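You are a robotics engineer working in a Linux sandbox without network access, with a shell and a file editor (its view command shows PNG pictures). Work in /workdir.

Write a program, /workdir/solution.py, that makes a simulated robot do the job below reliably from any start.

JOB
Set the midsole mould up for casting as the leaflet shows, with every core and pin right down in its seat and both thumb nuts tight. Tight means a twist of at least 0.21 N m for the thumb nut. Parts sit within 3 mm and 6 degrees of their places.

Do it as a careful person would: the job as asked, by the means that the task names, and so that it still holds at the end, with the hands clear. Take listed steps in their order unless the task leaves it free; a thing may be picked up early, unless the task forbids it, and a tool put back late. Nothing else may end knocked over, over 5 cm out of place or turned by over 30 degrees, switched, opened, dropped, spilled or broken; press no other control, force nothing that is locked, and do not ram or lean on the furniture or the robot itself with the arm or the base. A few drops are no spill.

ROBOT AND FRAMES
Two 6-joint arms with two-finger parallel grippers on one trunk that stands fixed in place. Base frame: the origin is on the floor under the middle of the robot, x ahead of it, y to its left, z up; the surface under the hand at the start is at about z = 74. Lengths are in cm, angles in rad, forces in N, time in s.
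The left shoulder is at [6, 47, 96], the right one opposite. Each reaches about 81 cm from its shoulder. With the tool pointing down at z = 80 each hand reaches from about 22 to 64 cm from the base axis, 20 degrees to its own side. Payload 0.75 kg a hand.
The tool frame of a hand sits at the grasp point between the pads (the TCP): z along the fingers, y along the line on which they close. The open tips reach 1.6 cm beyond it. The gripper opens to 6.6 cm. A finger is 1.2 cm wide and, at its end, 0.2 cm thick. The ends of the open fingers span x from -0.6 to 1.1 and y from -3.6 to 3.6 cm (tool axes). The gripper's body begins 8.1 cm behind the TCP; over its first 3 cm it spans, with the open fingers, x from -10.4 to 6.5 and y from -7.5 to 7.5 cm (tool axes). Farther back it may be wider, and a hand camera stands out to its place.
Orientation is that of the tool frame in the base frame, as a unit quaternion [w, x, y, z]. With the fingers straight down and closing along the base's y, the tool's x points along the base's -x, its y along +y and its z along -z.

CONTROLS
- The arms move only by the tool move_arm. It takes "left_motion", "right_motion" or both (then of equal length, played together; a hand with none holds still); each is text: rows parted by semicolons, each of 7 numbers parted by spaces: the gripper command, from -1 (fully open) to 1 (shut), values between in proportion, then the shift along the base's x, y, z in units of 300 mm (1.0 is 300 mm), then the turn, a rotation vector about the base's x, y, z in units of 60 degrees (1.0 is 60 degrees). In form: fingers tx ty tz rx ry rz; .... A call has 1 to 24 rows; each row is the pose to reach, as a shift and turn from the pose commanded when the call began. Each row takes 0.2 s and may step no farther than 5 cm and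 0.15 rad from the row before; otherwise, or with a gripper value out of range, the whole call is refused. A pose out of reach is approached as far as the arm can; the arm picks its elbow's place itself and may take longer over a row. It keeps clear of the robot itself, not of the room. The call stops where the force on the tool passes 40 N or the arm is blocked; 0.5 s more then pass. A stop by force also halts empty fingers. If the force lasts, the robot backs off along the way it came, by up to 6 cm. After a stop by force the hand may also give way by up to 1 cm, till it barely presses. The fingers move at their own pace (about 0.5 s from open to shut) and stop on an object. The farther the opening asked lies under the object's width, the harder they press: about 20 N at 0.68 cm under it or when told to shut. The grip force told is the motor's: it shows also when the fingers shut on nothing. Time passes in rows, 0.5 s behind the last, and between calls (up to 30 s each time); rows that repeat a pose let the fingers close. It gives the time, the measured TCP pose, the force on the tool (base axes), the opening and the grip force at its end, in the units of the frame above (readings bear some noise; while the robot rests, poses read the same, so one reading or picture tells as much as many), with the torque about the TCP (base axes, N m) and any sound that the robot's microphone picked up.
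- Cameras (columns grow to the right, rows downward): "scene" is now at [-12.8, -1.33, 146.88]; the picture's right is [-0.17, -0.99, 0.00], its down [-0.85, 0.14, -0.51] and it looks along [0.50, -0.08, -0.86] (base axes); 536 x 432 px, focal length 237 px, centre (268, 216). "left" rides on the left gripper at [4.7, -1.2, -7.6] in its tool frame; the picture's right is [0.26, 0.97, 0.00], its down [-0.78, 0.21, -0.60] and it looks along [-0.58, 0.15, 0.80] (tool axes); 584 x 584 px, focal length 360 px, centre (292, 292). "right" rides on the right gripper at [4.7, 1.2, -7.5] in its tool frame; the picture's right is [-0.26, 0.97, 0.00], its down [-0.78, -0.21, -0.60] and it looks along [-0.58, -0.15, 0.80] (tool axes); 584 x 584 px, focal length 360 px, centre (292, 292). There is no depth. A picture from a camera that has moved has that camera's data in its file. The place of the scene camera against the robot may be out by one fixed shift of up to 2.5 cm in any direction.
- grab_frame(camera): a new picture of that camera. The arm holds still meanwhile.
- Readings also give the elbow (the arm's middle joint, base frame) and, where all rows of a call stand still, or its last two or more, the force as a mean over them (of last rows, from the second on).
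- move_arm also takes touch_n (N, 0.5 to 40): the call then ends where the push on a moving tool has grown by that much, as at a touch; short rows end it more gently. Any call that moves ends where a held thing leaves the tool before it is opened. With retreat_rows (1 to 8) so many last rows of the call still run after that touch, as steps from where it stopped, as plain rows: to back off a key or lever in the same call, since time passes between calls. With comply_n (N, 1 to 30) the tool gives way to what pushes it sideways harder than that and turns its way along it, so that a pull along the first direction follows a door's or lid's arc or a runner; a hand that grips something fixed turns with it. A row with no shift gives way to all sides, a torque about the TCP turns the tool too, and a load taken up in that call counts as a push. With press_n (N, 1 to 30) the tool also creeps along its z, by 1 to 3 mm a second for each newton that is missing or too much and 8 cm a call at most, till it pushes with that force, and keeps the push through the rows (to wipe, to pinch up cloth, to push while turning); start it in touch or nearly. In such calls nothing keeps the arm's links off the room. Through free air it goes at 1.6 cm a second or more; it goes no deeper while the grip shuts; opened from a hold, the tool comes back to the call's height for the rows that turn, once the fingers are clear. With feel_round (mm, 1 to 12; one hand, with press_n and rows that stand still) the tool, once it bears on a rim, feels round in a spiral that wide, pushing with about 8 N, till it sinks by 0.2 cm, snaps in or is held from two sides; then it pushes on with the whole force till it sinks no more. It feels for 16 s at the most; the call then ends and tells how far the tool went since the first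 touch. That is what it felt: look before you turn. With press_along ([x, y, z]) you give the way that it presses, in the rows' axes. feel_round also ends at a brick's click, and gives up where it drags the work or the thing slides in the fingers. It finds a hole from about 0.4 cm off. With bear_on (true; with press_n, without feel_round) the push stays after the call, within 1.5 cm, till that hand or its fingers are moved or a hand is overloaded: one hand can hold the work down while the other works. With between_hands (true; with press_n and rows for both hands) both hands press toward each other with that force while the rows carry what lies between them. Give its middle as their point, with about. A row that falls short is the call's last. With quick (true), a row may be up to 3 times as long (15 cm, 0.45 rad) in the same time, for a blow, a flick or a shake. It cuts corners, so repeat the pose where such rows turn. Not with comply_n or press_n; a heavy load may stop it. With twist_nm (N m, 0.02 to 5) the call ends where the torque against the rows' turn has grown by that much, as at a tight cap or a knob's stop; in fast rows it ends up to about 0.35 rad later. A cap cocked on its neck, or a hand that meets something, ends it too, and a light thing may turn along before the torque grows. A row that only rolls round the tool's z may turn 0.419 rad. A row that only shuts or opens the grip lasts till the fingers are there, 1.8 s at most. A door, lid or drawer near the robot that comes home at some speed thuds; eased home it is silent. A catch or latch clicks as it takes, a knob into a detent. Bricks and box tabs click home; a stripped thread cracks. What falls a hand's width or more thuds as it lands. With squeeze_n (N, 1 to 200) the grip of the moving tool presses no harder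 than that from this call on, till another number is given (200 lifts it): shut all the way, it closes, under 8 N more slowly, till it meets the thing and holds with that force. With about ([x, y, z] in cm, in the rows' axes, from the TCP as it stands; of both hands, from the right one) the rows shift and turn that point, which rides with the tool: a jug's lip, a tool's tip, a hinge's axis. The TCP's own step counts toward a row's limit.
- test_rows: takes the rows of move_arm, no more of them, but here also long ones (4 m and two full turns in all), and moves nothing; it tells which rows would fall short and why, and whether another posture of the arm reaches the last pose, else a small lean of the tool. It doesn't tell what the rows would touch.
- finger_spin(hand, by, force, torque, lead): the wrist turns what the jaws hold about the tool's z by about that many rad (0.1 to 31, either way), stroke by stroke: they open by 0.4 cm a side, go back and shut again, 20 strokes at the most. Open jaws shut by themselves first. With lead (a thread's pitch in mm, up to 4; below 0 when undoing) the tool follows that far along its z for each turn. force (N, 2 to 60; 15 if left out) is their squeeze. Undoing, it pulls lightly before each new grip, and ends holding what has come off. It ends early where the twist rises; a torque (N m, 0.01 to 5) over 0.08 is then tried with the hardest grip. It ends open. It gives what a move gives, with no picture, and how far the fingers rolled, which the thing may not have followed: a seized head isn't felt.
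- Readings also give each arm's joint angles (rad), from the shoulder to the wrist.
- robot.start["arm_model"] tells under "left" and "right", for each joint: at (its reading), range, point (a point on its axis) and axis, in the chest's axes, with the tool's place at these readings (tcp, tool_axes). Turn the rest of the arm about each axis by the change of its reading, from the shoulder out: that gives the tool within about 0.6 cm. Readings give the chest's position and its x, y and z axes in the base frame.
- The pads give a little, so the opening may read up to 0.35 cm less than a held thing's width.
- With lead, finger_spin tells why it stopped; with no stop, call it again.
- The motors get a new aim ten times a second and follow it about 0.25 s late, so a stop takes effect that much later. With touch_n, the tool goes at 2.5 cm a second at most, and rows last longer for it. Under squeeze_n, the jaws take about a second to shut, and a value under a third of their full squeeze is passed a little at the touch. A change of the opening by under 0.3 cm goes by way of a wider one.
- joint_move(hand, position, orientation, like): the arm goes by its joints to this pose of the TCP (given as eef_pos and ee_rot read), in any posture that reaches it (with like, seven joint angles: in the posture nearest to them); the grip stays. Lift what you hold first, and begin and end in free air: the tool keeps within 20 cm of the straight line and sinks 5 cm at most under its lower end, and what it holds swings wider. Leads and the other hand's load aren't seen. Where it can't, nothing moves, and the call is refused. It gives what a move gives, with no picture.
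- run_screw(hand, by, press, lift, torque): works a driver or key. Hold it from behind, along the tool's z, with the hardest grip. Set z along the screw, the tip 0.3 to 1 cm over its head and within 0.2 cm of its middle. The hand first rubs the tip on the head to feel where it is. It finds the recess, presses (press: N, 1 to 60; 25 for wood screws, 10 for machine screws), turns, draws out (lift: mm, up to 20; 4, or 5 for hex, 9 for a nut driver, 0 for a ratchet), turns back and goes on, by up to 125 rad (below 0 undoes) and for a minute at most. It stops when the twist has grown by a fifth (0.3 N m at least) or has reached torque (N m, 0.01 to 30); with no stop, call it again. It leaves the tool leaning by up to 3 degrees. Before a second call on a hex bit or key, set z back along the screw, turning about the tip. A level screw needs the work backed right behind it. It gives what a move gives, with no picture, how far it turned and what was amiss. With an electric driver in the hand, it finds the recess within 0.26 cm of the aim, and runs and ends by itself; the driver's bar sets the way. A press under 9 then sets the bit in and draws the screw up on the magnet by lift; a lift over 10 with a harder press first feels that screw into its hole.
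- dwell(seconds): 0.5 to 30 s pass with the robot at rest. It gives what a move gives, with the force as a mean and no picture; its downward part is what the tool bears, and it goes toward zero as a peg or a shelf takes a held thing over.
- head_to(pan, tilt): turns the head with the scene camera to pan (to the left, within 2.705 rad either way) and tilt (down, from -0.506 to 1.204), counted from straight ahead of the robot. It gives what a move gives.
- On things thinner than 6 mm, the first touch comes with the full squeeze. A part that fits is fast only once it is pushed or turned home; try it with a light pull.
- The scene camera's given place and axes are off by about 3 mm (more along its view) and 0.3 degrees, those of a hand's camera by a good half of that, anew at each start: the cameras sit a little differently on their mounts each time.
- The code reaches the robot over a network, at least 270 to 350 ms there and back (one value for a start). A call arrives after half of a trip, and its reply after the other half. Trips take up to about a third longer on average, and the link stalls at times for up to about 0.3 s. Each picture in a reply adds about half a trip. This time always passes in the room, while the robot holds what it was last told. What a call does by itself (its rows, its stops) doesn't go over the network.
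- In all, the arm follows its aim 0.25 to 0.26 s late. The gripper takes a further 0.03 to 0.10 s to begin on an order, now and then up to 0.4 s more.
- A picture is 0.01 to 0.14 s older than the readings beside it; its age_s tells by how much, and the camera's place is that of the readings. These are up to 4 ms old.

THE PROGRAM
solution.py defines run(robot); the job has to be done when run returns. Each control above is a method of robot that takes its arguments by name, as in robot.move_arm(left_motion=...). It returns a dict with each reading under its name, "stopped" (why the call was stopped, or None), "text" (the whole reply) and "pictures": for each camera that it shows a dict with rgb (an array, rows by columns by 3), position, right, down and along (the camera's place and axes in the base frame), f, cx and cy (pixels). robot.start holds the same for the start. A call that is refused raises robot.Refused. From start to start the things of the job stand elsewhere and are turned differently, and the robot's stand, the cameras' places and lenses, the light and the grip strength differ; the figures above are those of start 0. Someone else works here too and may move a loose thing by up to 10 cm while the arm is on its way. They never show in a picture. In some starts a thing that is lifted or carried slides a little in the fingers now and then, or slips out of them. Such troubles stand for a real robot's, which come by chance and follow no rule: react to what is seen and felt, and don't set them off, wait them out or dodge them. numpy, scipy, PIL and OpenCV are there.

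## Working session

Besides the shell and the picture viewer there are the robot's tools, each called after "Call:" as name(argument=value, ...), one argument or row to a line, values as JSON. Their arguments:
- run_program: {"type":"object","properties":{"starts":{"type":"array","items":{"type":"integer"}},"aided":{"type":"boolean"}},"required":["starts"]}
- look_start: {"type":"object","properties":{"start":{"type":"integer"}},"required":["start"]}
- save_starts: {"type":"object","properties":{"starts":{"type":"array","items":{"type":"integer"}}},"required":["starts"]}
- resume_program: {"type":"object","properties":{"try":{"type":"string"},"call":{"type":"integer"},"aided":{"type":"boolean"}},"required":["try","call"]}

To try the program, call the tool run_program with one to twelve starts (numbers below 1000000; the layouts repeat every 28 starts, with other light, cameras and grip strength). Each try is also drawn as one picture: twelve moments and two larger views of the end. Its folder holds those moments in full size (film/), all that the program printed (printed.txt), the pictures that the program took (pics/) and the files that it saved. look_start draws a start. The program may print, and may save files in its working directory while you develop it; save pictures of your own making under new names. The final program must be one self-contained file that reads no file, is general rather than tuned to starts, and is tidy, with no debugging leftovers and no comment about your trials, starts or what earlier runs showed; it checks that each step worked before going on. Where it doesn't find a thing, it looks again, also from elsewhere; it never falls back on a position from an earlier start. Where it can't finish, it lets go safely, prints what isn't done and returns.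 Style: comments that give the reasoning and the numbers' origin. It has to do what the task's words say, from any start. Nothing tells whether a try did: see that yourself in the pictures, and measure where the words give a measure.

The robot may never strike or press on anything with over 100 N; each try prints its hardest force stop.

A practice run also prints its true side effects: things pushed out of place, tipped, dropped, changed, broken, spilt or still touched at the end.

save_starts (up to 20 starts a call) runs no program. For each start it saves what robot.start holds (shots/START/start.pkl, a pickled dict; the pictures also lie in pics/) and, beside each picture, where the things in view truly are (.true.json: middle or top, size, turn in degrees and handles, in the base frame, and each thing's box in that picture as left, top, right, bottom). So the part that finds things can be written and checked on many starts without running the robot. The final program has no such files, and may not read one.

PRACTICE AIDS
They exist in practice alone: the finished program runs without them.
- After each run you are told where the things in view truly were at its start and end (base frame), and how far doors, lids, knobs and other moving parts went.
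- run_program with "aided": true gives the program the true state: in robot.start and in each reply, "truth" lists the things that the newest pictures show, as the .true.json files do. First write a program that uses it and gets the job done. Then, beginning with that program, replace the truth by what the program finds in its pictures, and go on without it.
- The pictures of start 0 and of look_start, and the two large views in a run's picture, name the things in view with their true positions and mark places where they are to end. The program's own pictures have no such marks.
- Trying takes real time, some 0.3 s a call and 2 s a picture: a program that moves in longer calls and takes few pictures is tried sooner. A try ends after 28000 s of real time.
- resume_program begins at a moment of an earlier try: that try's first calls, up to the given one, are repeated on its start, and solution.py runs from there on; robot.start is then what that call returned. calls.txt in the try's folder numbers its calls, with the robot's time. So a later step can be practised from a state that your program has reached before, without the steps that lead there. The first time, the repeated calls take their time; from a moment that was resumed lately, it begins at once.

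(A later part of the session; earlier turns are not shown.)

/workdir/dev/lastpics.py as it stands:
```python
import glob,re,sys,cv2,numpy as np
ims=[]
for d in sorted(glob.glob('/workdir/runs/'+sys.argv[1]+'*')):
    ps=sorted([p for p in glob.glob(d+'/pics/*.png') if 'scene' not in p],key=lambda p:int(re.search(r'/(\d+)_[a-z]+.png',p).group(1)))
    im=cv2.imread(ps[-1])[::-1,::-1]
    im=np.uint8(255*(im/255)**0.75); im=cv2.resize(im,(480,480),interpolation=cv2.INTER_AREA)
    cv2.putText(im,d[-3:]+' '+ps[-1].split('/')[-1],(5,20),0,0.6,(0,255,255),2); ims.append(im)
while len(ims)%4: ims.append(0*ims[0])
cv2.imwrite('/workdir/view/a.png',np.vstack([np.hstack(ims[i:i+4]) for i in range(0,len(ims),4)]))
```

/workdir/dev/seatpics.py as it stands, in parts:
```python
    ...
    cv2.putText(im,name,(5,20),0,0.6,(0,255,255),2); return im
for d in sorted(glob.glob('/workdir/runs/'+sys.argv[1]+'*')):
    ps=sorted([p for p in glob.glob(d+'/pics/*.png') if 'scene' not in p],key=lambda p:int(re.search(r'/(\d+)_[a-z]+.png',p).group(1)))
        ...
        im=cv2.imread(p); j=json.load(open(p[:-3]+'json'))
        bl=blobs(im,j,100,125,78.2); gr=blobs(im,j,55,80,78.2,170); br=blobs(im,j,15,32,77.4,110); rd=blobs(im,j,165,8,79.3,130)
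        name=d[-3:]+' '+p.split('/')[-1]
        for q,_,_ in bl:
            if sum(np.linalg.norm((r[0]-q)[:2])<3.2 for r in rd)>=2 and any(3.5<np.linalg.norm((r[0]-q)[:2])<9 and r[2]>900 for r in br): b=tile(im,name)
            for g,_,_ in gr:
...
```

View /workdir/view/s042a.png

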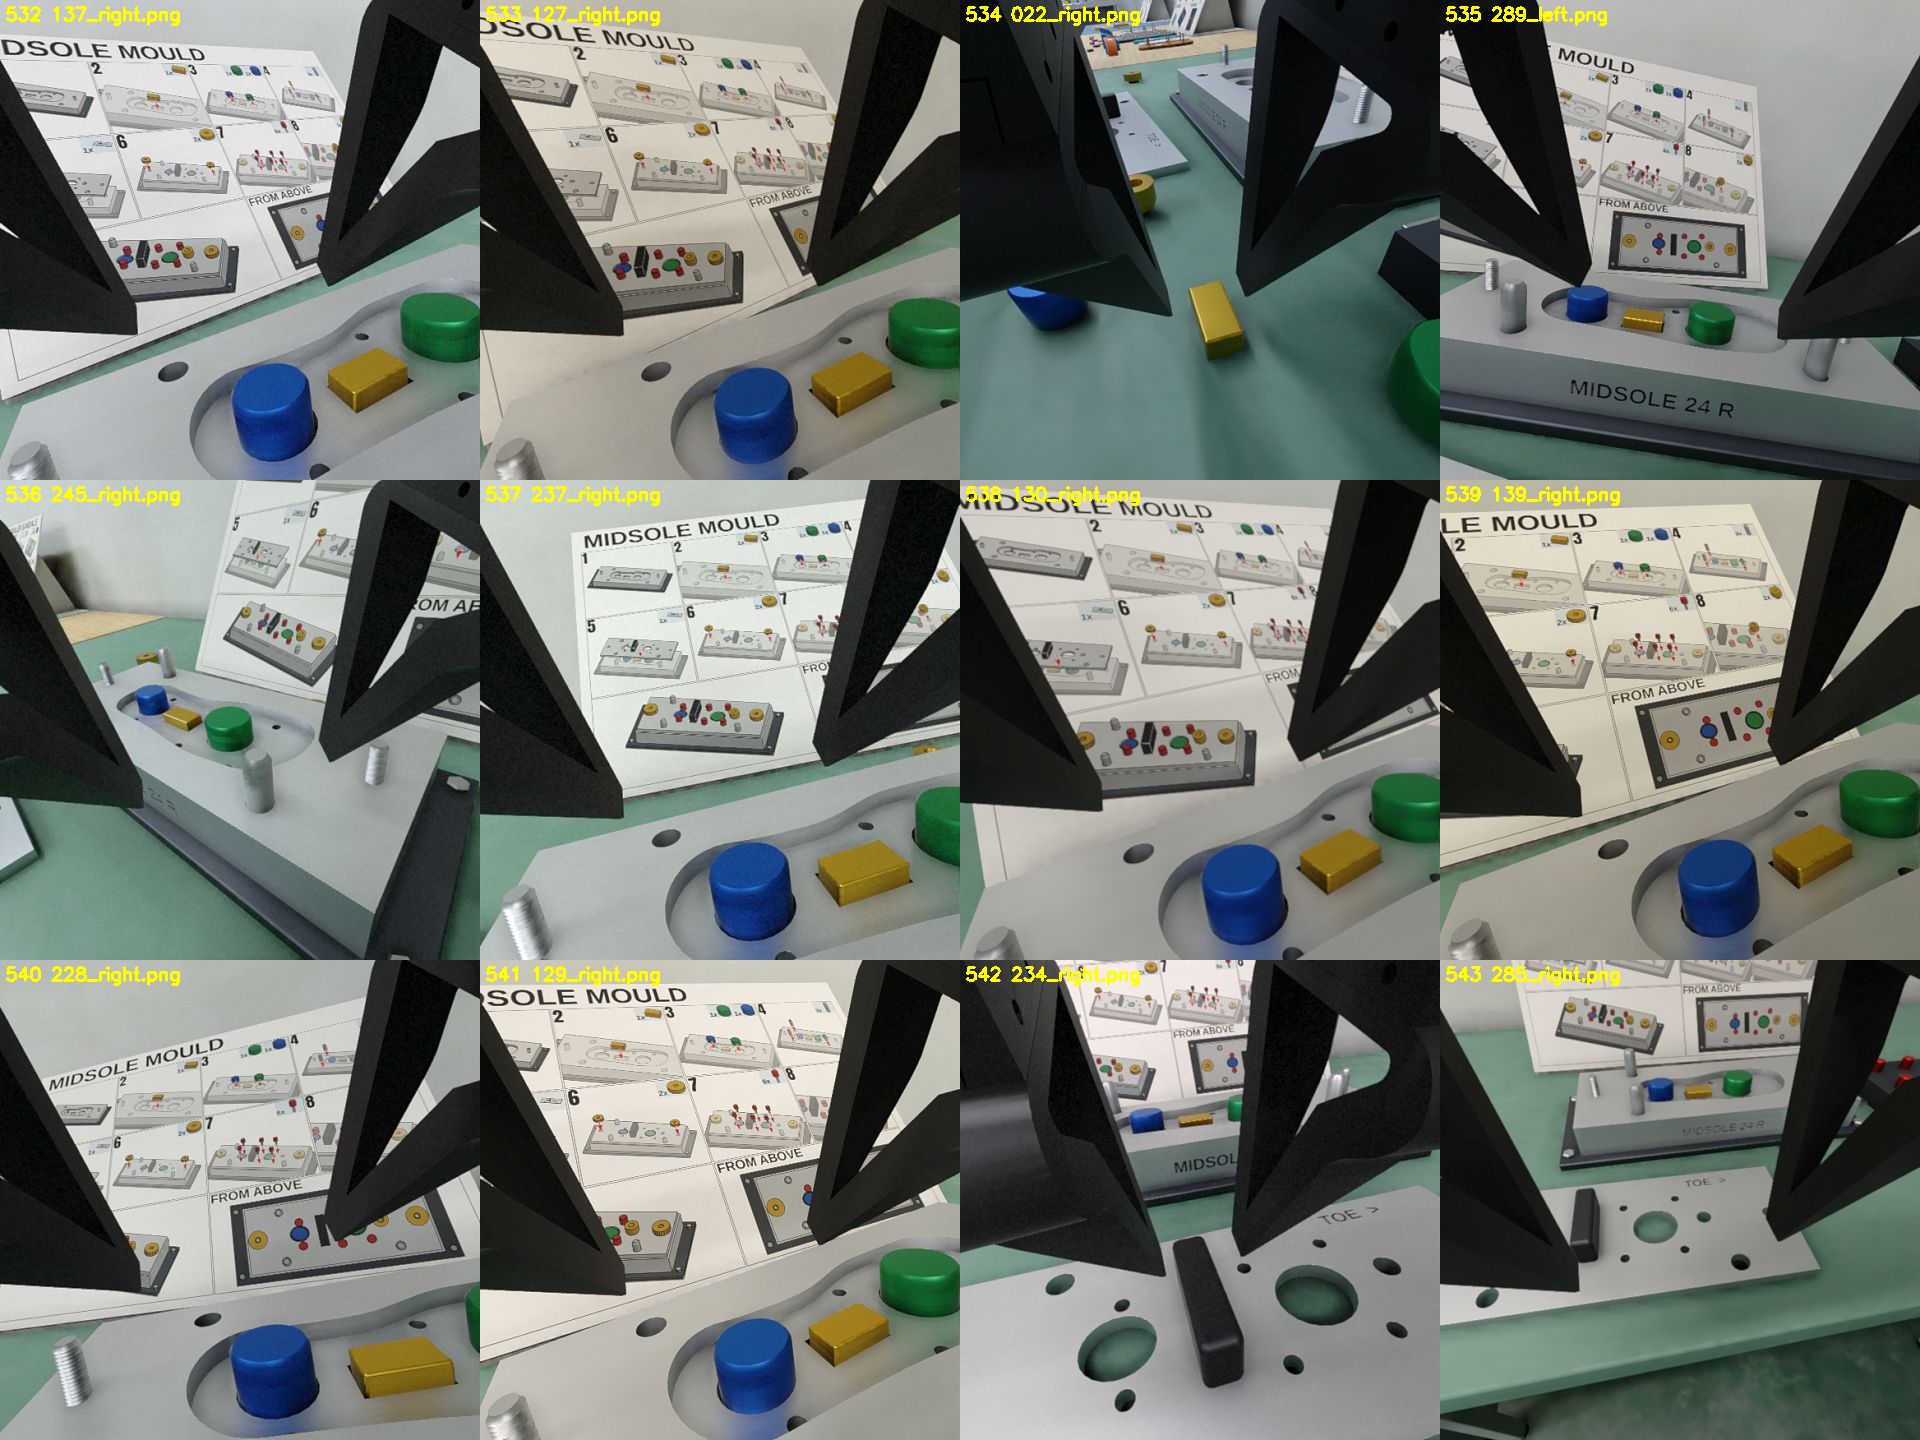

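View /workdir/view/s042b.png

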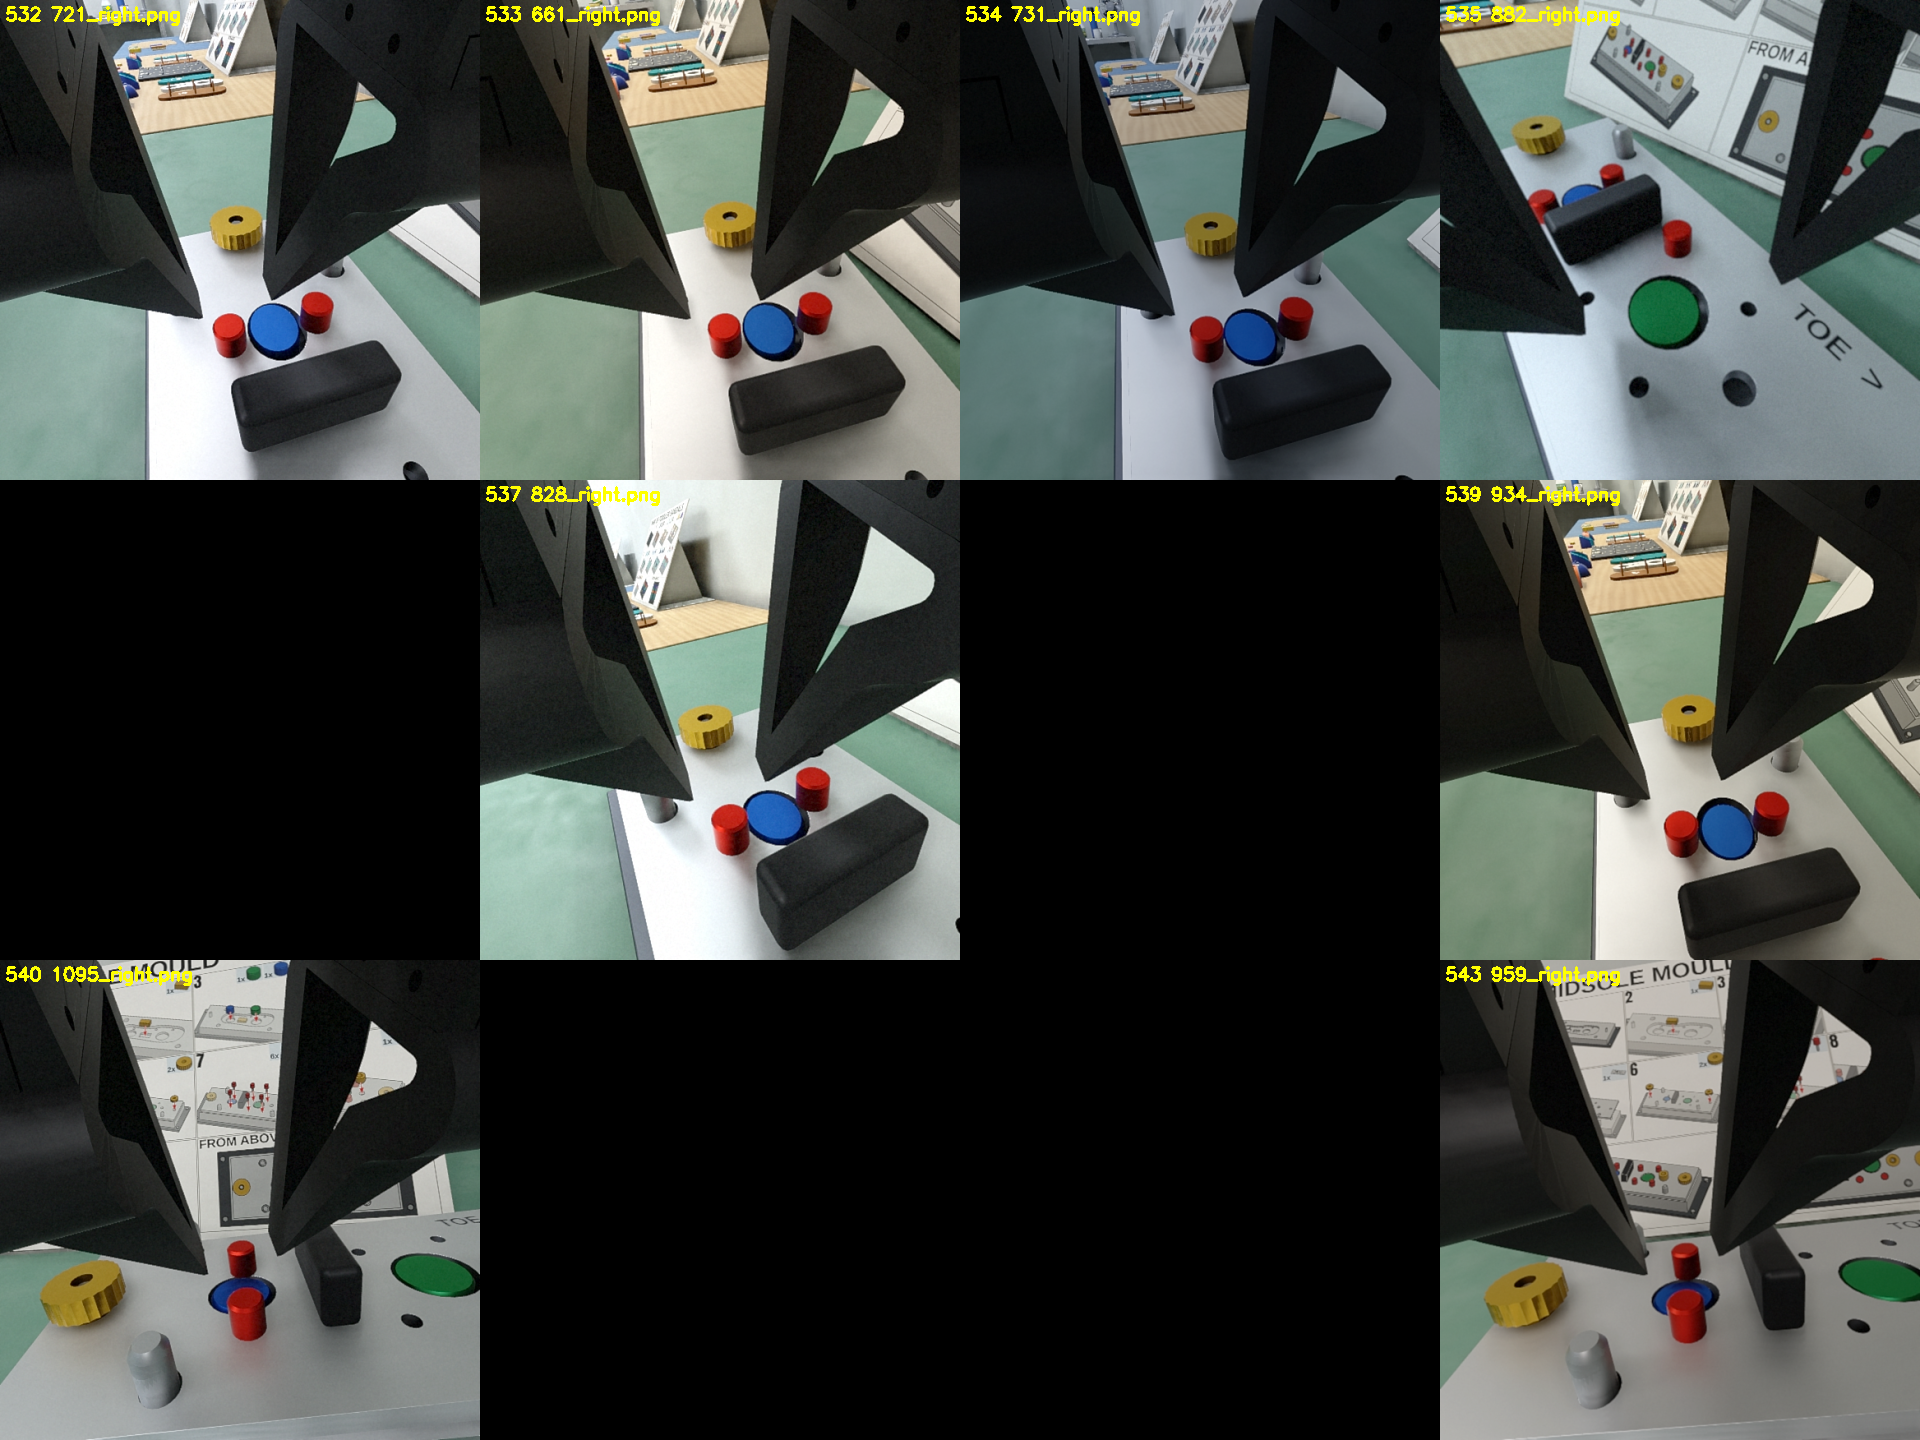

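```bash
cd /workdir; sed -i 's/ and any(3.5<np.linalg.norm((r\[0\]-q)\[:2\])<9 and r\[2\]>900 for r in br): b=tile/ and _a>500: b=tile/; s/for q,_,_ in bl:/for q,_,_a in bl:/; s/gr=blobs(im,j,55,80,78.2,170)/gr=blobs(im,j,55,86,78.2,170)/' dev/seatpics.py; sed -i "s#for d in sorted(glob.glob('/workdir/runs/'+sys.argv\[1\]+'\*')):#for d in sorted(sum((glob.glob('/workdir/runs/'+a+'*') for a in sys.argv[1:]),[])):#" dev/seatpics.py; python3 dev/seatpics.py 042_start534 042_start538 041_start524 041_start530; python3 -c "
import cv2,numpy as np
cv2.imwrite('/workdir/view/c.png',np.vstack([cv2.imread('/workdir/view/%s.png'%n) for n in 'ab']))"
```

```text
(no output)
```

Call:
run_program(
  starts=[539,544,545,546,547,548,549,550,551,552,553,554],
)

```text
start 539: the program ran to its end; ended at 1825 s after 822 calls; force stops 0; side effects: none; picture: runs/044_start539/film.png
truly, at the start (base frame, cm): core pin middle [46.8, -28.4, 76.0], turned -90.0 degrees; sprue bush middle [35.9, -35.8, 75.1], turned -176.0 degrees; guide pin middle [51.2, -39.8, 77.0], turned -90.0 degrees; guide pin middle [46.8, -43.6, 77.0], turned -90.0 degrees; guide pin middle [51.2, -43.6, 77.0], turned -90.0 degrees; heel core middle [29.6, -22.8, 75.1], turned -71.0 degrees; ball core middle [38.9, -27.2, 75.1], turned -101.0 degrees; cover plate middle [32.5, 2.3, 75.6], turned -91.0 degrees; thumb nut middle [42.0, 13.4, 74.7], turned -127.0 degrees; thumb nut middle [51.0, 18.2, 74.7], turned -74.0 degrees; leaflet middle [70.3, -3.0, 87.3], turned -97.0 degrees
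truly, at the end (base frame, cm): guide pin middle [52.4, 0.8, 78.2], turned 10.0 degrees; guide pin middle [44.6, 0.8, 78.2], turned -78.0 degrees; heel core middle [48.5, -1.9, 77.5], turned -91.0 degrees; cover plate middle [48.6, -7.1, 79.4], turned -90.0 degrees; thumb nut middle [48.5, -18.6, 79.3], turned -48.0 degrees; thumb nut middle [48.5, 4.6, 79.3], turned -66.0 degrees; right outsole middle [52.5, 66.5, 75.5], turned -93.0 degrees

start 544: the program ran to its end; ended at 1703 s after 726 calls; force stops 0; side effects: none; picture: runs/044_start544/film.png
truly, at the start (base frame, cm): core pin middle [46.8, -33.4, 76.0], turned -90.0 degrees; core pin middle [51.2, -33.4, 76.0], turned -90.0 degrees; core pin middle [46.8, -37.2, 76.0], turned -90.0 degrees; core pin middle [51.2, -37.2, 76.0], turned -90.0 degrees; core pin middle [46.8, -41.0, 76.0], turned -90.0 degrees; core pin middle [51.2, -41.0, 76.0], turned -90.0 degrees; sprue bush middle [61.3, -30.6, 75.1], turned -99.0 degrees; guide pin middle [51.2, -44.8, 77.0], turned -90.0 degrees; guide pin middle [46.8, -48.6, 77.0], turned -90.0 degrees; guide pin middle [51.2, -48.6, 77.0], turned -90.0 degrees; heel core middle [29.0, -22.2, 75.1], turned 109.0 degrees; ball core middle [33.9, -24.4, 75.1], turned -2.0 degrees; arch core middle [33.6, -29.4, 74.6], turned -42.0 degrees; cover plate middle [32.5, -4.9, 75.6], turned -91.0 degrees; thumb nut middle [42.8, 7.8, 74.7], turned -38.0 degrees; thumb nut middle [50.0, 19.3, 74.7], turned -28.0 degrees
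truly, at the end (base frame, cm): sprue bush middle [48.8, -18.6, 79.0], turned -109.0 degrees; guide pin middle [44.7, -4.2, 78.2], turned -46.0 degrees; heel core middle [48.5, -6.8, 77.5], turned 89.0 degrees; ball core middle [48.5, -14.9, 77.5], turned 90.0 degrees; cover plate middle [48.6, -12.0, 79.4], turned -90.0 degrees; thumb nut middle [48.5, -23.6, 79.3], turned -20.0 degrees; thumb nut middle [48.5, -0.4, 79.3], turned -17.0 degrees; right outsole middle [52.5, 61.5, 75.5], turned -93.0 degrees

start 545: the program ran to its end; ended at 1840 s after 657 calls; force stops 0; side effects: none; picture: runs/044_start545/film.png
truly, at the start (base frame, cm): core pin middle [46.8, -28.4, 76.0], turned -90.0 degrees; core pin middle [51.2, -28.4, 76.0], turned -90.0 degrees; core pin middle [46.8, -32.2, 76.0], turned -90.0 degrees; core pin middle [51.2, -32.2, 76.0], turned -90.0 degrees; core pin middle [46.8, -36.0, 76.0], turned -90.0 degrees; core pin middle [51.2, -36.0, 76.0], turned -90.0 degrees; sprue bush middle [39.3, -23.3, 75.1], turned 38.0 degrees; guide pin middle [51.2, -39.8, 77.0], turned -90.0 degrees; guide pin middle [46.8, -43.6, 77.0], turned -90.0 degrees; guide pin middle [51.2, -43.6, 77.0], turned -90.0 degrees; heel core middle [30.5, -26.7, 75.1], turned 28.0 degrees; ball core middle [41.8, -29.5, 75.1], turned 178.0 degrees; arch core middle [35.4, -35.2, 74.6], turned -91.0 degrees; cover plate middle [33.0, -0.2, 75.6], turned -86.0 degrees; thumb nut middle [53.6, 13.1, 74.7], turned -90.0 degrees; thumb nut middle [54.4, 19.9, 74.7], turned 165.0 degrees
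truly, at the end (base frame, cm): core pin middle [51.2, -32.2, 76.0], turned -90.0 degrees; core pin middle [46.8, -36.0, 76.0], turned -90.0 degrees; core pin middle [51.2, -36.0, 76.0], turned -90.0 degrees; sprue bush middle [39.3, -23.3, 75.1], turned 38.0 degrees; guide pin middle [51.2, -55.4, 74.6], turned 0.0 degrees; heel core middle [48.4, -1.7, 77.5], turned 88.0 degrees; ball core middle [48.4, -9.9, 77.5], turned -90.0 degrees; arch core middle [48.3, -5.7, 77.0], turned -90.0 degrees; cover plate middle [33.0, -0.2, 75.6], turned -86.0 degrees; thumb nut middle [53.6, 13.1, 74.7], turned -90.0 degrees; thumb nut middle [54.4, 19.9, 74.7], turned 165.0 degrees; right outsole middle [52.5, 66.5, 75.5], turned -93.0 degrees
stopped in row 8 (right hand): the held thing left the tool; the commanded pose is now the measured one
the fingers didn't close on the guide pin
the guide pin can't be gripped where it lies
the guide pin can't be gripped where it lies
the guide pin can't be gripped where it lies
the guide pin can't be gripped where it lies
the guide pin can't be gripped where it lies
Gave up: no guide pin is to be found
Not done: guide pin, cover plate, thumb nut, thumb nut, core pin, core pin, core pin, core pin, core pin, core pin, sprue bush

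start 546: the program ran to its end; ended at 1817 s after 834 calls; force stops 0; side effects: none; picture: runs/044_start546/film.png
truly, at the start (base frame, cm): core pin middle [51.8, -28.4, 76.0], turned -90.0 degrees; core pin middle [56.2, -28.4, 76.0], turned -90.0 degrees; core pin middle [51.8, -32.2, 76.0], turned -90.0 degrees; core pin middle [56.2, -32.2, 76.0], turned -90.0 degrees; core pin middle [51.8, -36.0, 76.0], turned -90.0 degrees; core pin middle [56.2, -36.0, 76.0], turned -90.0 degrees; sprue bush middle [64.3, -36.6, 75.1], turned -65.0 degrees; guide pin middle [56.2, -39.8, 77.0], turned -90.0 degrees; guide pin middle [51.8, -43.6, 77.0], turned -90.0 degrees; guide pin middle [56.2, -43.6, 77.0], turned -90.0 degrees; heel core middle [37.4, -20.1, 75.1], turned -86.0 degrees; ball core middle [37.2, -28.6, 75.1], turned 13.0 degrees; arch core middle [44.1, -28.0, 74.6], turned 42.0 degrees; cover plate middle [38.1, 0.0, 75.6], turned -84.0 degrees; thumb nut middle [59.5, 15.1, 74.7], turned -54.0 degrees; thumb nut middle [58.7, 22.9, 74.7], turned -39.0 degrees
truly, at the end (base frame, cm): core pin middle [51.1, -7.7, 78.2], turned -44.0 degrees; core pin middle [55.3, -2.1, 78.2], turned -79.0 degrees; core pin middle [56.1, -11.8, 78.2], turned -67.0 degrees; core pin middle [51.6, -2.0, 78.2], turned 11.0 degrees; core pin middle [51.2, -11.8, 78.2], turned -44.0 degrees; core pin middle [55.7, -7.6, 78.2], turned -56.0 degrees; sprue bush middle [53.9, -13.8, 79.0], turned -76.0 degrees; guide pin middle [49.6, -15.2, 78.2], turned -70.0 degrees; cover plate middle [53.6, -7.1, 79.4], turned -90.0 degrees; thumb nut middle [53.5, -18.6, 79.3], turned -92.0 degrees; thumb nut middle [53.5, 4.6, 79.3], turned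 -65.0 degrees

start 547: the program ran to its end; ended at 1857 s after 785 calls; force stops 0; side effects: none; picture: runs/044_start547/film.png
truly, at the start (base frame, cm): core pin middle [44.8, -23.2, 74.6], turned -92.0 degrees; core pin middle [46.8, -32.2, 76.0], turned -90.0 degrees; core pin middle [51.2, -32.2, 76.0], turned -90.0 degrees; core pin middle [46.8, -36.0, 76.0], turned -90.0 degrees; core pin middle [51.2, -36.0, 76.0], turned -90.0 degrees; sprue bush middle [41.3, -28.4, 75.1], turned 93.0 degrees; guide pin middle [51.2, -39.8, 77.0], turned -90.0 degrees; guide pin middle [46.8, -43.6, 77.0], turned -90.0 degrees; guide pin middle [51.2, -43.6, 77.0], turned -90.0 degrees; heel core middle [37.4, -21.7, 75.1], turned 172.0 degrees; ball core middle [31.5, -32.1, 75.1], turned -87.0 degrees; arch core middle [32.1, -22.4, 74.6], turned -115.0 degrees; cover plate middle [33.6, -1.8, 75.6], turned -85.0 degrees; thumb nut middle [37.3, 17.2, 74.7], turned 96.0 degrees; thumb nut middle [49.9, 18.4, 74.7], turned 135.0 degrees
truly, at the end (base frame, cm): core pin middle [50.4, -2.1, 78.2], turned -66.0 degrees; core pin middle [46.6, -2.0, 78.2], turned 5.0 degrees; core pin middle [50.7, -7.6, 78.2], turned -34.0 degrees; guide pin middle [52.4, 0.7, 78.2], turned 10.0 degrees; guide pin middle [44.6, -15.2, 78.2], turned -50.0 degrees; guide pin middle [44.6, 0.8, 78.2], turned -70.0 degrees; heel core middle [48.5, -1.8, 77.5], turned -90.0 degrees; ball core middle [48.5, -10.0, 77.5], turned 87.0 degrees; cover plate middle [48.6, -7.1, 79.4], turned -90.0 degrees; thumb nut middle [48.5, 4.6, 79.3], turned 136.0 degrees; thumb nut middle [48.5, -18.6, 79.3], turned 129.0 degrees; right outsole middle [52.5, 66.5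, 75.5], turned -93.0 degrees
stopped in row 19 (right hand): the held thing left the tool; the commanded pose is now the measured one

start 548: the program ran to its end; ended at 1918 s after 821 calls; force stops 0; side effects: none; picture: runs/044_start548/film.png
truly, at the start (base frame, cm): core pin middle [46.8, -28.4, 76.0], turned -90.0 degrees; core pin middle [51.2, -28.4, 76.0], turned -90.0 degrees; core pin middle [46.8, -32.2, 76.0], turned -90.0 degrees; core pin middle [51.2, -32.2, 76.0], turned -90.0 degrees; core pin middle [46.8, -36.0, 76.0], turned -90.0 degrees; core pin middle [51.2, -36.0, 76.0], turned -90.0 degrees; sprue bush middle [56.0, -30.9, 75.1], turned -55.0 degrees; guide pin middle [51.2, -39.8, 77.0], turned -90.0 degrees; guide pin middle [46.8, -43.6, 77.0], turned -90.0 degrees; guide pin middle [51.2, -43.6, 77.0], turned -90.0 degrees; heel core middle [33.6, -8.6, 75.1], turned -86.0 degrees; ball core middle [27.6, -17.8, 75.1], turned -32.0 degrees; arch core middle [35.0, -36.2, 74.6], turned 107.0 degrees; cover plate middle [33.6, 11.3, 75.6], turned -91.0 degrees; thumb nut middle [43.2, 14.4, 74.7], turned 147.0 degrees; thumb nut middle [57.2, 12.3, 74.7], turned -80.0 degrees
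truly, at the end (base frame, cm): core pin middle [46.1, -7.6, 78.2], turned -37.0 degrees; core pin middle [50.3, -2.0, 78.2], turned 4.0 degrees; core pin middle [51.0, -11.7, 78.2], turned -55.0 degrees; core pin middle [46.6, -2.1, 78.2], turned 0.0 degrees; core pin middle [50.7, -7.7, 78.2], turned 24.0 degrees; sprue bush middle [48.9, -13.7, 79.0], turned -67.0 degrees; guide pin middle [44.6, -15.2, 78.2], turned -42.0 degrees; ball core middle [48.4, -9.9, 77.5], turned 91.0 degrees; cover plate middle [48.6, -7.1, 79.4], turned -90.0 degrees; thumb nut middle [48.5, 4.6, 79.3], turned 154.0 degrees; thumb nut middle [48.5, -18.6, 79.3], turned -119.0 degrees; right outsole middle [52.5, 66.5, 75.5], turned -93.0 degrees
stopped in row 8 (left hand): the held thing left the tool; the commanded pose is now the measured one

start 549: the program ran to its end; ended at 2698 s after 1146 calls; force stops 0; side effects: none; picture: runs/044_start549/film.png
truly, at the start (base frame, cm): core pin middle [46.8, -28.4, 76.0], turned -90.0 degrees; core pin middle [51.2, -28.4, 76.0], turned -90.0 degrees; core pin middle [46.8, -32.2, 76.0], turned -90.0 degrees; core pin middle [51.2, -32.2, 76.0], turned -90.0 degrees; core pin middle [46.8, -36.0, 76.0], turned -90.0 degrees; core pin middle [51.2, -36.0, 76.0], turned -90.0 degrees; sprue bush middle [58.1, -46.4, 75.1], turned 20.0 degrees; guide pin middle [51.2, -39.8, 77.0], turned -90.0 degrees; guide pin middle [46.8, -43.6, 77.0], turned -90.0 degrees; guide pin middle [51.2, -43.6, 77.0], turned -90.0 degrees; heel core middle [38.7, -22.7, 75.1], turned -6.0 degrees; ball core middle [38.5, -34.3, 75.1], turned -107.0 degrees; arch core middle [31.1, -38.2, 74.6], turned 167.0 degrees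; cover plate middle [34.3, 5.5, 75.6], turned -90.0 degrees; thumb nut middle [49.0, 16.9, 74.7], turned -55.0 degrees; thumb nut middle [66.1, 17.5, 74.7], turned 81.0 degrees
truly, at the end (base frame, cm): sprue bush middle [48.8, -13.7, 79.0], turned 22.0 degrees; guide pin middle [52.4, 0.8, 78.2], turned 2.0 degrees; guide pin middle [44.6, 0.8, 78.2], turned -18.0 degrees; heel core middle [48.5, -1.8, 77.5], turned 88.0 degrees; ball core middle [48.5, -9.9, 77.5], turned -89.0 degrees; cover plate middle [48.5, -7.0, 79.4], turned -90.0 degrees; thumb nut middle [48.5, 4.6, 79.3], turned 104.0 degrees; thumb nut middle [48.5, -18.6, 79.3], turned 173.0 degrees; right outsole middle [52.5, 66.5, 75.5], turned -93.0 degrees
stopped in row 16 (left hand): the held thing left the tool; the commanded pose is now the measured one
the thumb nut has come off its stud
the thumb nut doesn't go in
the thumb nut doesn't go in
the thumb nut has come off its stud

start 550: the program ran to its end; ended at 1671 s after 751 calls; force stops 0; side effects: none; picture: runs/044_start550/film.png
truly, at the start (base frame, cm): core pin middle [46.8, -28.4, 76.0], turned -90.0 degrees; core pin middle [46.8, -32.2, 76.0], turned -90.0 degrees; core pin middle [51.2, -32.2, 76.0], turned -90.0 degrees; core pin middle [46.8, -36.0, 76.0], turned -90.0 degrees; core pin middle [51.2, -36.0, 76.0], turned -90.0 degrees; sprue bush middle [60.2, -26.2, 75.1], turned -18.0 degrees; guide pin middle [51.2, -39.8, 77.0], turned -90.0 degrees; guide pin middle [46.8, -43.6, 77.0], turned -90.0 degrees; guide pin middle [51.2, -43.6, 77.0], turned -90.0 degrees; heel core middle [37.2, -18.5, 75.1], turned -100.0 degrees; ball core middle [31.5, -27.5, 75.1], turned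 -78.0 degrees; arch core middle [31.6, -34.9, 74.6], turned -110.0 degrees; cover plate middle [32.4, 1.6, 75.6], turned -91.0 degrees; thumb nut middle [32.6, 21.0, 74.7], turned 107.0 degrees; thumb nut middle [42.0, 13.0, 74.7], turned -1.0 degrees; leaflet middle [70.3, -0.1, 87.3], turned -86.0 degrees
truly, at the end (base frame, cm): core pin middle [51.1, -11.7, 78.2], turned -88.0 degrees; core pin middle [50.3, -2.0, 78.2], turned 3.0 degrees; core pin middle [46.6, -2.0, 78.2], turned 11.0 degrees; core pin middle [50.7, -7.6, 78.2], turned 20.0 degrees; guide pin middle [44.6, -15.2, 78.2], turned -14.0 degrees; guide pin middle [44.6, 0.7, 78.2], turned 9.0 degrees; heel core middle [48.6, -1.8, 77.5], turned -90.0 degrees; ball core middle [48.5, -9.9, 77.5], turned -90.0 degrees; cover plate middle [48.6, -7.1, 79.4], turned -90.0 degrees; thumb nut middle [48.5, -18.6, 79.3], turned 106.0 degrees; thumb nut middle [48.5, 4.6, 79.3], turned 11.0 degrees; right outsole middle [52.5, 66.5, 75.5], turned -93.0 degrees

start 551: the program ran to its end; ended at 2344 s after 1082 calls; force stops 0; side effects: none; picture: runs/044_start551/film.png
truly, at the start (base frame, cm): core pin middle [56.8, -28.4, 76.0], turned -90.0 degrees; core pin middle [61.2, -28.4, 76.0], turned -90.0 degrees; core pin middle [56.8, -32.2, 76.0], turned -90.0 degrees; core pin middle [61.2, -32.2, 76.0], turned -90.0 degrees; core pin middle [56.8, -36.0, 76.0], turned -90.0 degrees; core pin middle [61.2, -36.0, 76.0], turned -90.0 degrees; sprue bush middle [49.1, -35.1, 75.1], turned 12.0 degrees; guide pin middle [61.2, -39.8, 77.0], turned -90.0 degrees; guide pin middle [56.8, -43.6, 77.0], turned -90.0 degrees; guide pin middle [61.2, -43.6, 77.0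], turned -90.0 degrees; heel core middle [47.8, -29.5, 75.1], turned -105.0 degrees; ball core middle [39.0, -15.0, 75.1], turned -149.0 degrees; arch core middle [42.2, -33.4, 74.6], turned -82.0 degrees; cover plate middle [43.7, 3.8, 75.6], turned -93.0 degrees; thumb nut middle [54.2, 13.8, 74.7], turned -13.0 degrees; thumb nut middle [66.0, 25.8, 74.7], turned -76.0 degrees
truly, at the end (base frame, cm): core pin middle [61.1, -11.7, 78.2], turned -42.0 degrees; core pin middle [60.2, -2.0, 78.2], turned 115.0 degrees; core pin middle [56.1, -7.6, 78.2], turned -29.0 degrees; core pin middle [56.5, -2.1, 78.2], turned -49.0 degrees; core pin middle [60.6, -7.6, 78.2], turned 17.0 degrees; sprue bush middle [58.7, -13.7, 79.0], turned 31.0 degrees; guide pin middle [54.6, 0.8, 78.2], turned -5.0 degrees; guide pin middle [54.6, -15.2, 78.2], turned -51.0 degrees; heel core middle [58.4, -1.8, 77.5], turned -94.0 degrees; ball core middle [58.5, -9.9, 77.5], turned 92.0 degrees; cover plate middle [58.5, -7.0, 79.4], turned -90.0 degrees; thumb nut middle [58.5, 4.6, 79.3], turned -47.0 degrees; thumb nut middle [58.5, -18.6, 79.3], turned -110.0 degrees
stopped in row 9 (right hand): the held thing left the tool; the commanded pose is now the measured one
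the core pin doesn't go in
the sprue bush has slipped out

start 552: the program ran to its end; ended at 1665 s after 720 calls; force stops 0; side effects: none; picture: runs/044_start552/film.png
truly, at the start (base frame, cm): core pin middle [46.2, -28.4, 76.0], turned -90.0 degrees; core pin middle [41.8, -32.2, 76.0], turned -90.0 degrees; core pin middle [46.2, -32.2, 76.0], turned -90.0 degrees; core pin middle [41.8, -36.0, 76.0], turned -90.0 degrees; sprue bush middle [41.7, -50.7, 75.1], turned -112.0 degrees; guide pin middle [41.8, -43.6, 77.0], turned -90.0 degrees; guide pin middle [46.2, -43.6, 77.0], turned -90.0 degrees; heel core middle [30.5, -27.5, 75.1], turned -63.0 degrees; ball core middle [29.2, -33.3, 75.1], turned -169.0 degrees; arch core middle [33.6, -38.4, 74.6], turned -91.0 degrees; cover plate middle [29.2, -0.3, 75.6], turned -86.0 degrees; thumb nut middle [49.8, 15.8, 74.7], turned 45.0 degrees; thumb nut middle [55.6, 15.4, 74.7], turned 91.0 degrees; leaflet middle [65.6, -10.0, 87.3], turned -96.0 degrees
truly, at the end (base frame, cm): core pin middle [41.2, -11.6, 78.2], turned 56.0 degrees; core pin middle [45.3, -2.0, 78.2], turned -6.0 degrees; core pin middle [46.1, -11.6, 78.2], turned -31.0 degrees; core pin middle [41.6, -1.9, 78.2], turned 14.0 degrees; core pin middle [41.1, -7.5, 78.2], turned 11.0 degrees; core pin middle [45.7, -7.6, 78.2], turned 25.0 degrees; sprue bush middle [43.9, -13.5, 79.0], turned -37.0 degrees; guide pin middle [39.6, -15.2, 78.2], turned -10.0 degrees; heel core middle [43.5, -1.8, 77.5], turned 91.0 degrees; ball core middle [43.5, -9.8, 77.5], turned -90.0 degrees; cover plate middle [43.6, -6.9, 79.4], turned -90.0 degrees; thumb nut middle [43.5, 4.6, 79.3], turned 56.0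 degrees; thumb nut middle [43.5, -18.6, 79.3], turned 43.0 degrees; right outsole middle [47.5, 66.5, 75.5], turned -93.0 degrees

start 553: the program ran to its end; ended at 1847 s after 822 calls; force stops 0; side effects: none; picture: runs/044_start553/film.png
truly, at the start (base frame, cm): core pin middle [42.3, -22.6, 75.0], turned 30.0 degrees; core pin middle [51.2, -28.4, 76.0], turned -90.0 degrees; core pin middle [46.8, -32.2, 76.0], turned -90.0 degrees; core pin middle [51.2, -32.2, 76.0], turned -90.0 degrees; core pin middle [46.8, -36.0, 76.0], turned -90.0 degrees; core pin middle [51.2, -36.0, 76.0], turned -90.0 degrees; sprue bush middle [61.5, -8.8, 75.1], turned -25.0 degrees; guide pin middle [51.2, -39.8, 77.0], turned -90.0 degrees; guide pin middle [46.8, -43.6, 77.0], turned -90.0 degrees; guide pin middle [51.2, -43.6, 77.0], turned -90.0 degrees; heel core middle [29.8, -28.0, 75.1], turned -143.0 degrees; ball core middle [34.7, -17.6, 75.1], turned -107.0 degrees; arch core middle [40.0, -36.0, 74.6], turned -67.0 degrees; cover plate middle [34.1, 2.0, 75.6], turned 79.0 degrees; thumb nut middle [37.8, 19.6, 74.7], turned -92.0 degrees; thumb nut middle [48.0, 31.7, 74.7], turned -62.0 degrees
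truly, at the end (base frame, cm): core pin middle [46.2, -11.8, 78.2], turned 56.0 degrees; core pin middle [50.3, -2.1, 78.2], turned -6.0 degrees; core pin middle [51.0, -11.8, 78.2], turned -54.0 degrees; core pin middle [46.6, -2.0, 78.2], turned -26.0 degrees; core pin middle [46.1, -7.7, 78.2], turned -17.0 degrees; core pin middle [50.7, -7.6, 78.2], turned -45.0 degrees; guide pin middle [44.6, -15.3, 78.2], turned -36.0 degrees; cover plate middle [48.6, -7.1, 79.4], turned -90.0 degrees; thumb nut middle [48.5, 4.6, 79.3], turned -119.0 degrees; thumb nut middle [48.5, -18.6, 79.3], turned -145.0 degrees; right outsole middle [52.5, 66.5, 75.5], turned -93.0 degrees
the thumb nut has slipped out
stopped in row 8 (right hand): the held thing left the tool; the commanded pose is now the measured one

start 554: the program ran to its end; ended at 1791 s after 784 calls; force stops 0; side effects: none; picture: runs/044_start554/film.png
truly, at the start (base frame, cm): core pin middle [46.8, -28.4, 76.0], turned -90.0 degrees; core pin middle [51.2, -28.4, 76.0], turned -90.0 degrees; core pin middle [46.8, -32.2, 76.0], turned -90.0 degrees; core pin middle [51.2, -32.2, 76.0], turned -90.0 degrees; core pin middle [46.8, -36.0, 76.0], turned -90.0 degrees; core pin middle [51.2, -36.0, 76.0], turned -90.0 degrees; sprue bush middle [56.6, -43.4, 75.1], turned 128.0 degrees; guide pin middle [51.2, -39.8, 77.0], turned -90.0 degrees; guide pin middle [46.8, -43.6, 77.0], turned -90.0 degrees; guide pin middle [51.2, -43.6, 77.0], turned -90.0 degrees; heel core middle [37.2, -29.7, 75.1], turned 118.0 degrees; ball core middle [30.0, -27.1, 75.1], turned -68.0 degrees; arch core middle [33.6, -39.8, 74.6], turned -70.0 degrees; cover plate middle [33.9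, 4.5, 75.6], turned -102.0 degrees; thumb nut middle [42.9, 29.2, 74.7], turned 76.0 degrees; leaflet middle [70.5, -0.7, 87.3], turned -94.0 degrees
truly, at the end (base frame, cm): core pin middle [46.2, -11.8, 78.2], turned -64.0 degrees; core pin middle [50.3, -2.0, 78.2], turned -70.0 degrees; core pin middle [46.1, -7.7, 78.2], turned -47.0 degrees; core pin middle [46.6, -2.1, 78.2], turned -12.0 degrees; core pin middle [51.1, -11.8, 78.2], turned -67.0 degrees; core pin middle [50.7, -7.6, 78.2], turned -26.0 degrees; sprue bush middle [48.8, -13.6, 79.0], turned 125.0 degrees; guide pin middle [44.6, -15.2, 78.2], turned -60.0 degrees; heel core middle [48.5, -1.7, 77.5], turned 89.0 degrees; ball core middle [48.5, -9.9, 77.5], turned -90.0 degrees; cover plate middle [48.6, -7.1, 79.4], turned -90.0 degrees; thumb nut middle [48.5, 4.6, 79.3], turned 39.0 degrees; thumb nut middle [48.5, -18.6, 79.3], turned -31.0 degrees; right outsole middle [52.5, 66.5, 75.5], turned -93.0 degrees
```

```bash
cd /workdir; md5sum solution.py old/final043.py; ls; ls tries 2>/dev/null | tail -20; python3 dev/lastpics.py 044_; cp view/a.png view/toe044.png; python3 dev/seatpics.py 044_
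```

```text
552687bb2fb50edc3c0f5b7c148f6e56  solution.py
552687bb2fb50edc3c0f5b7c148f6e56  old/final043.py
dev
old
pics
runs
shots
solution.py
src
start0
view
```

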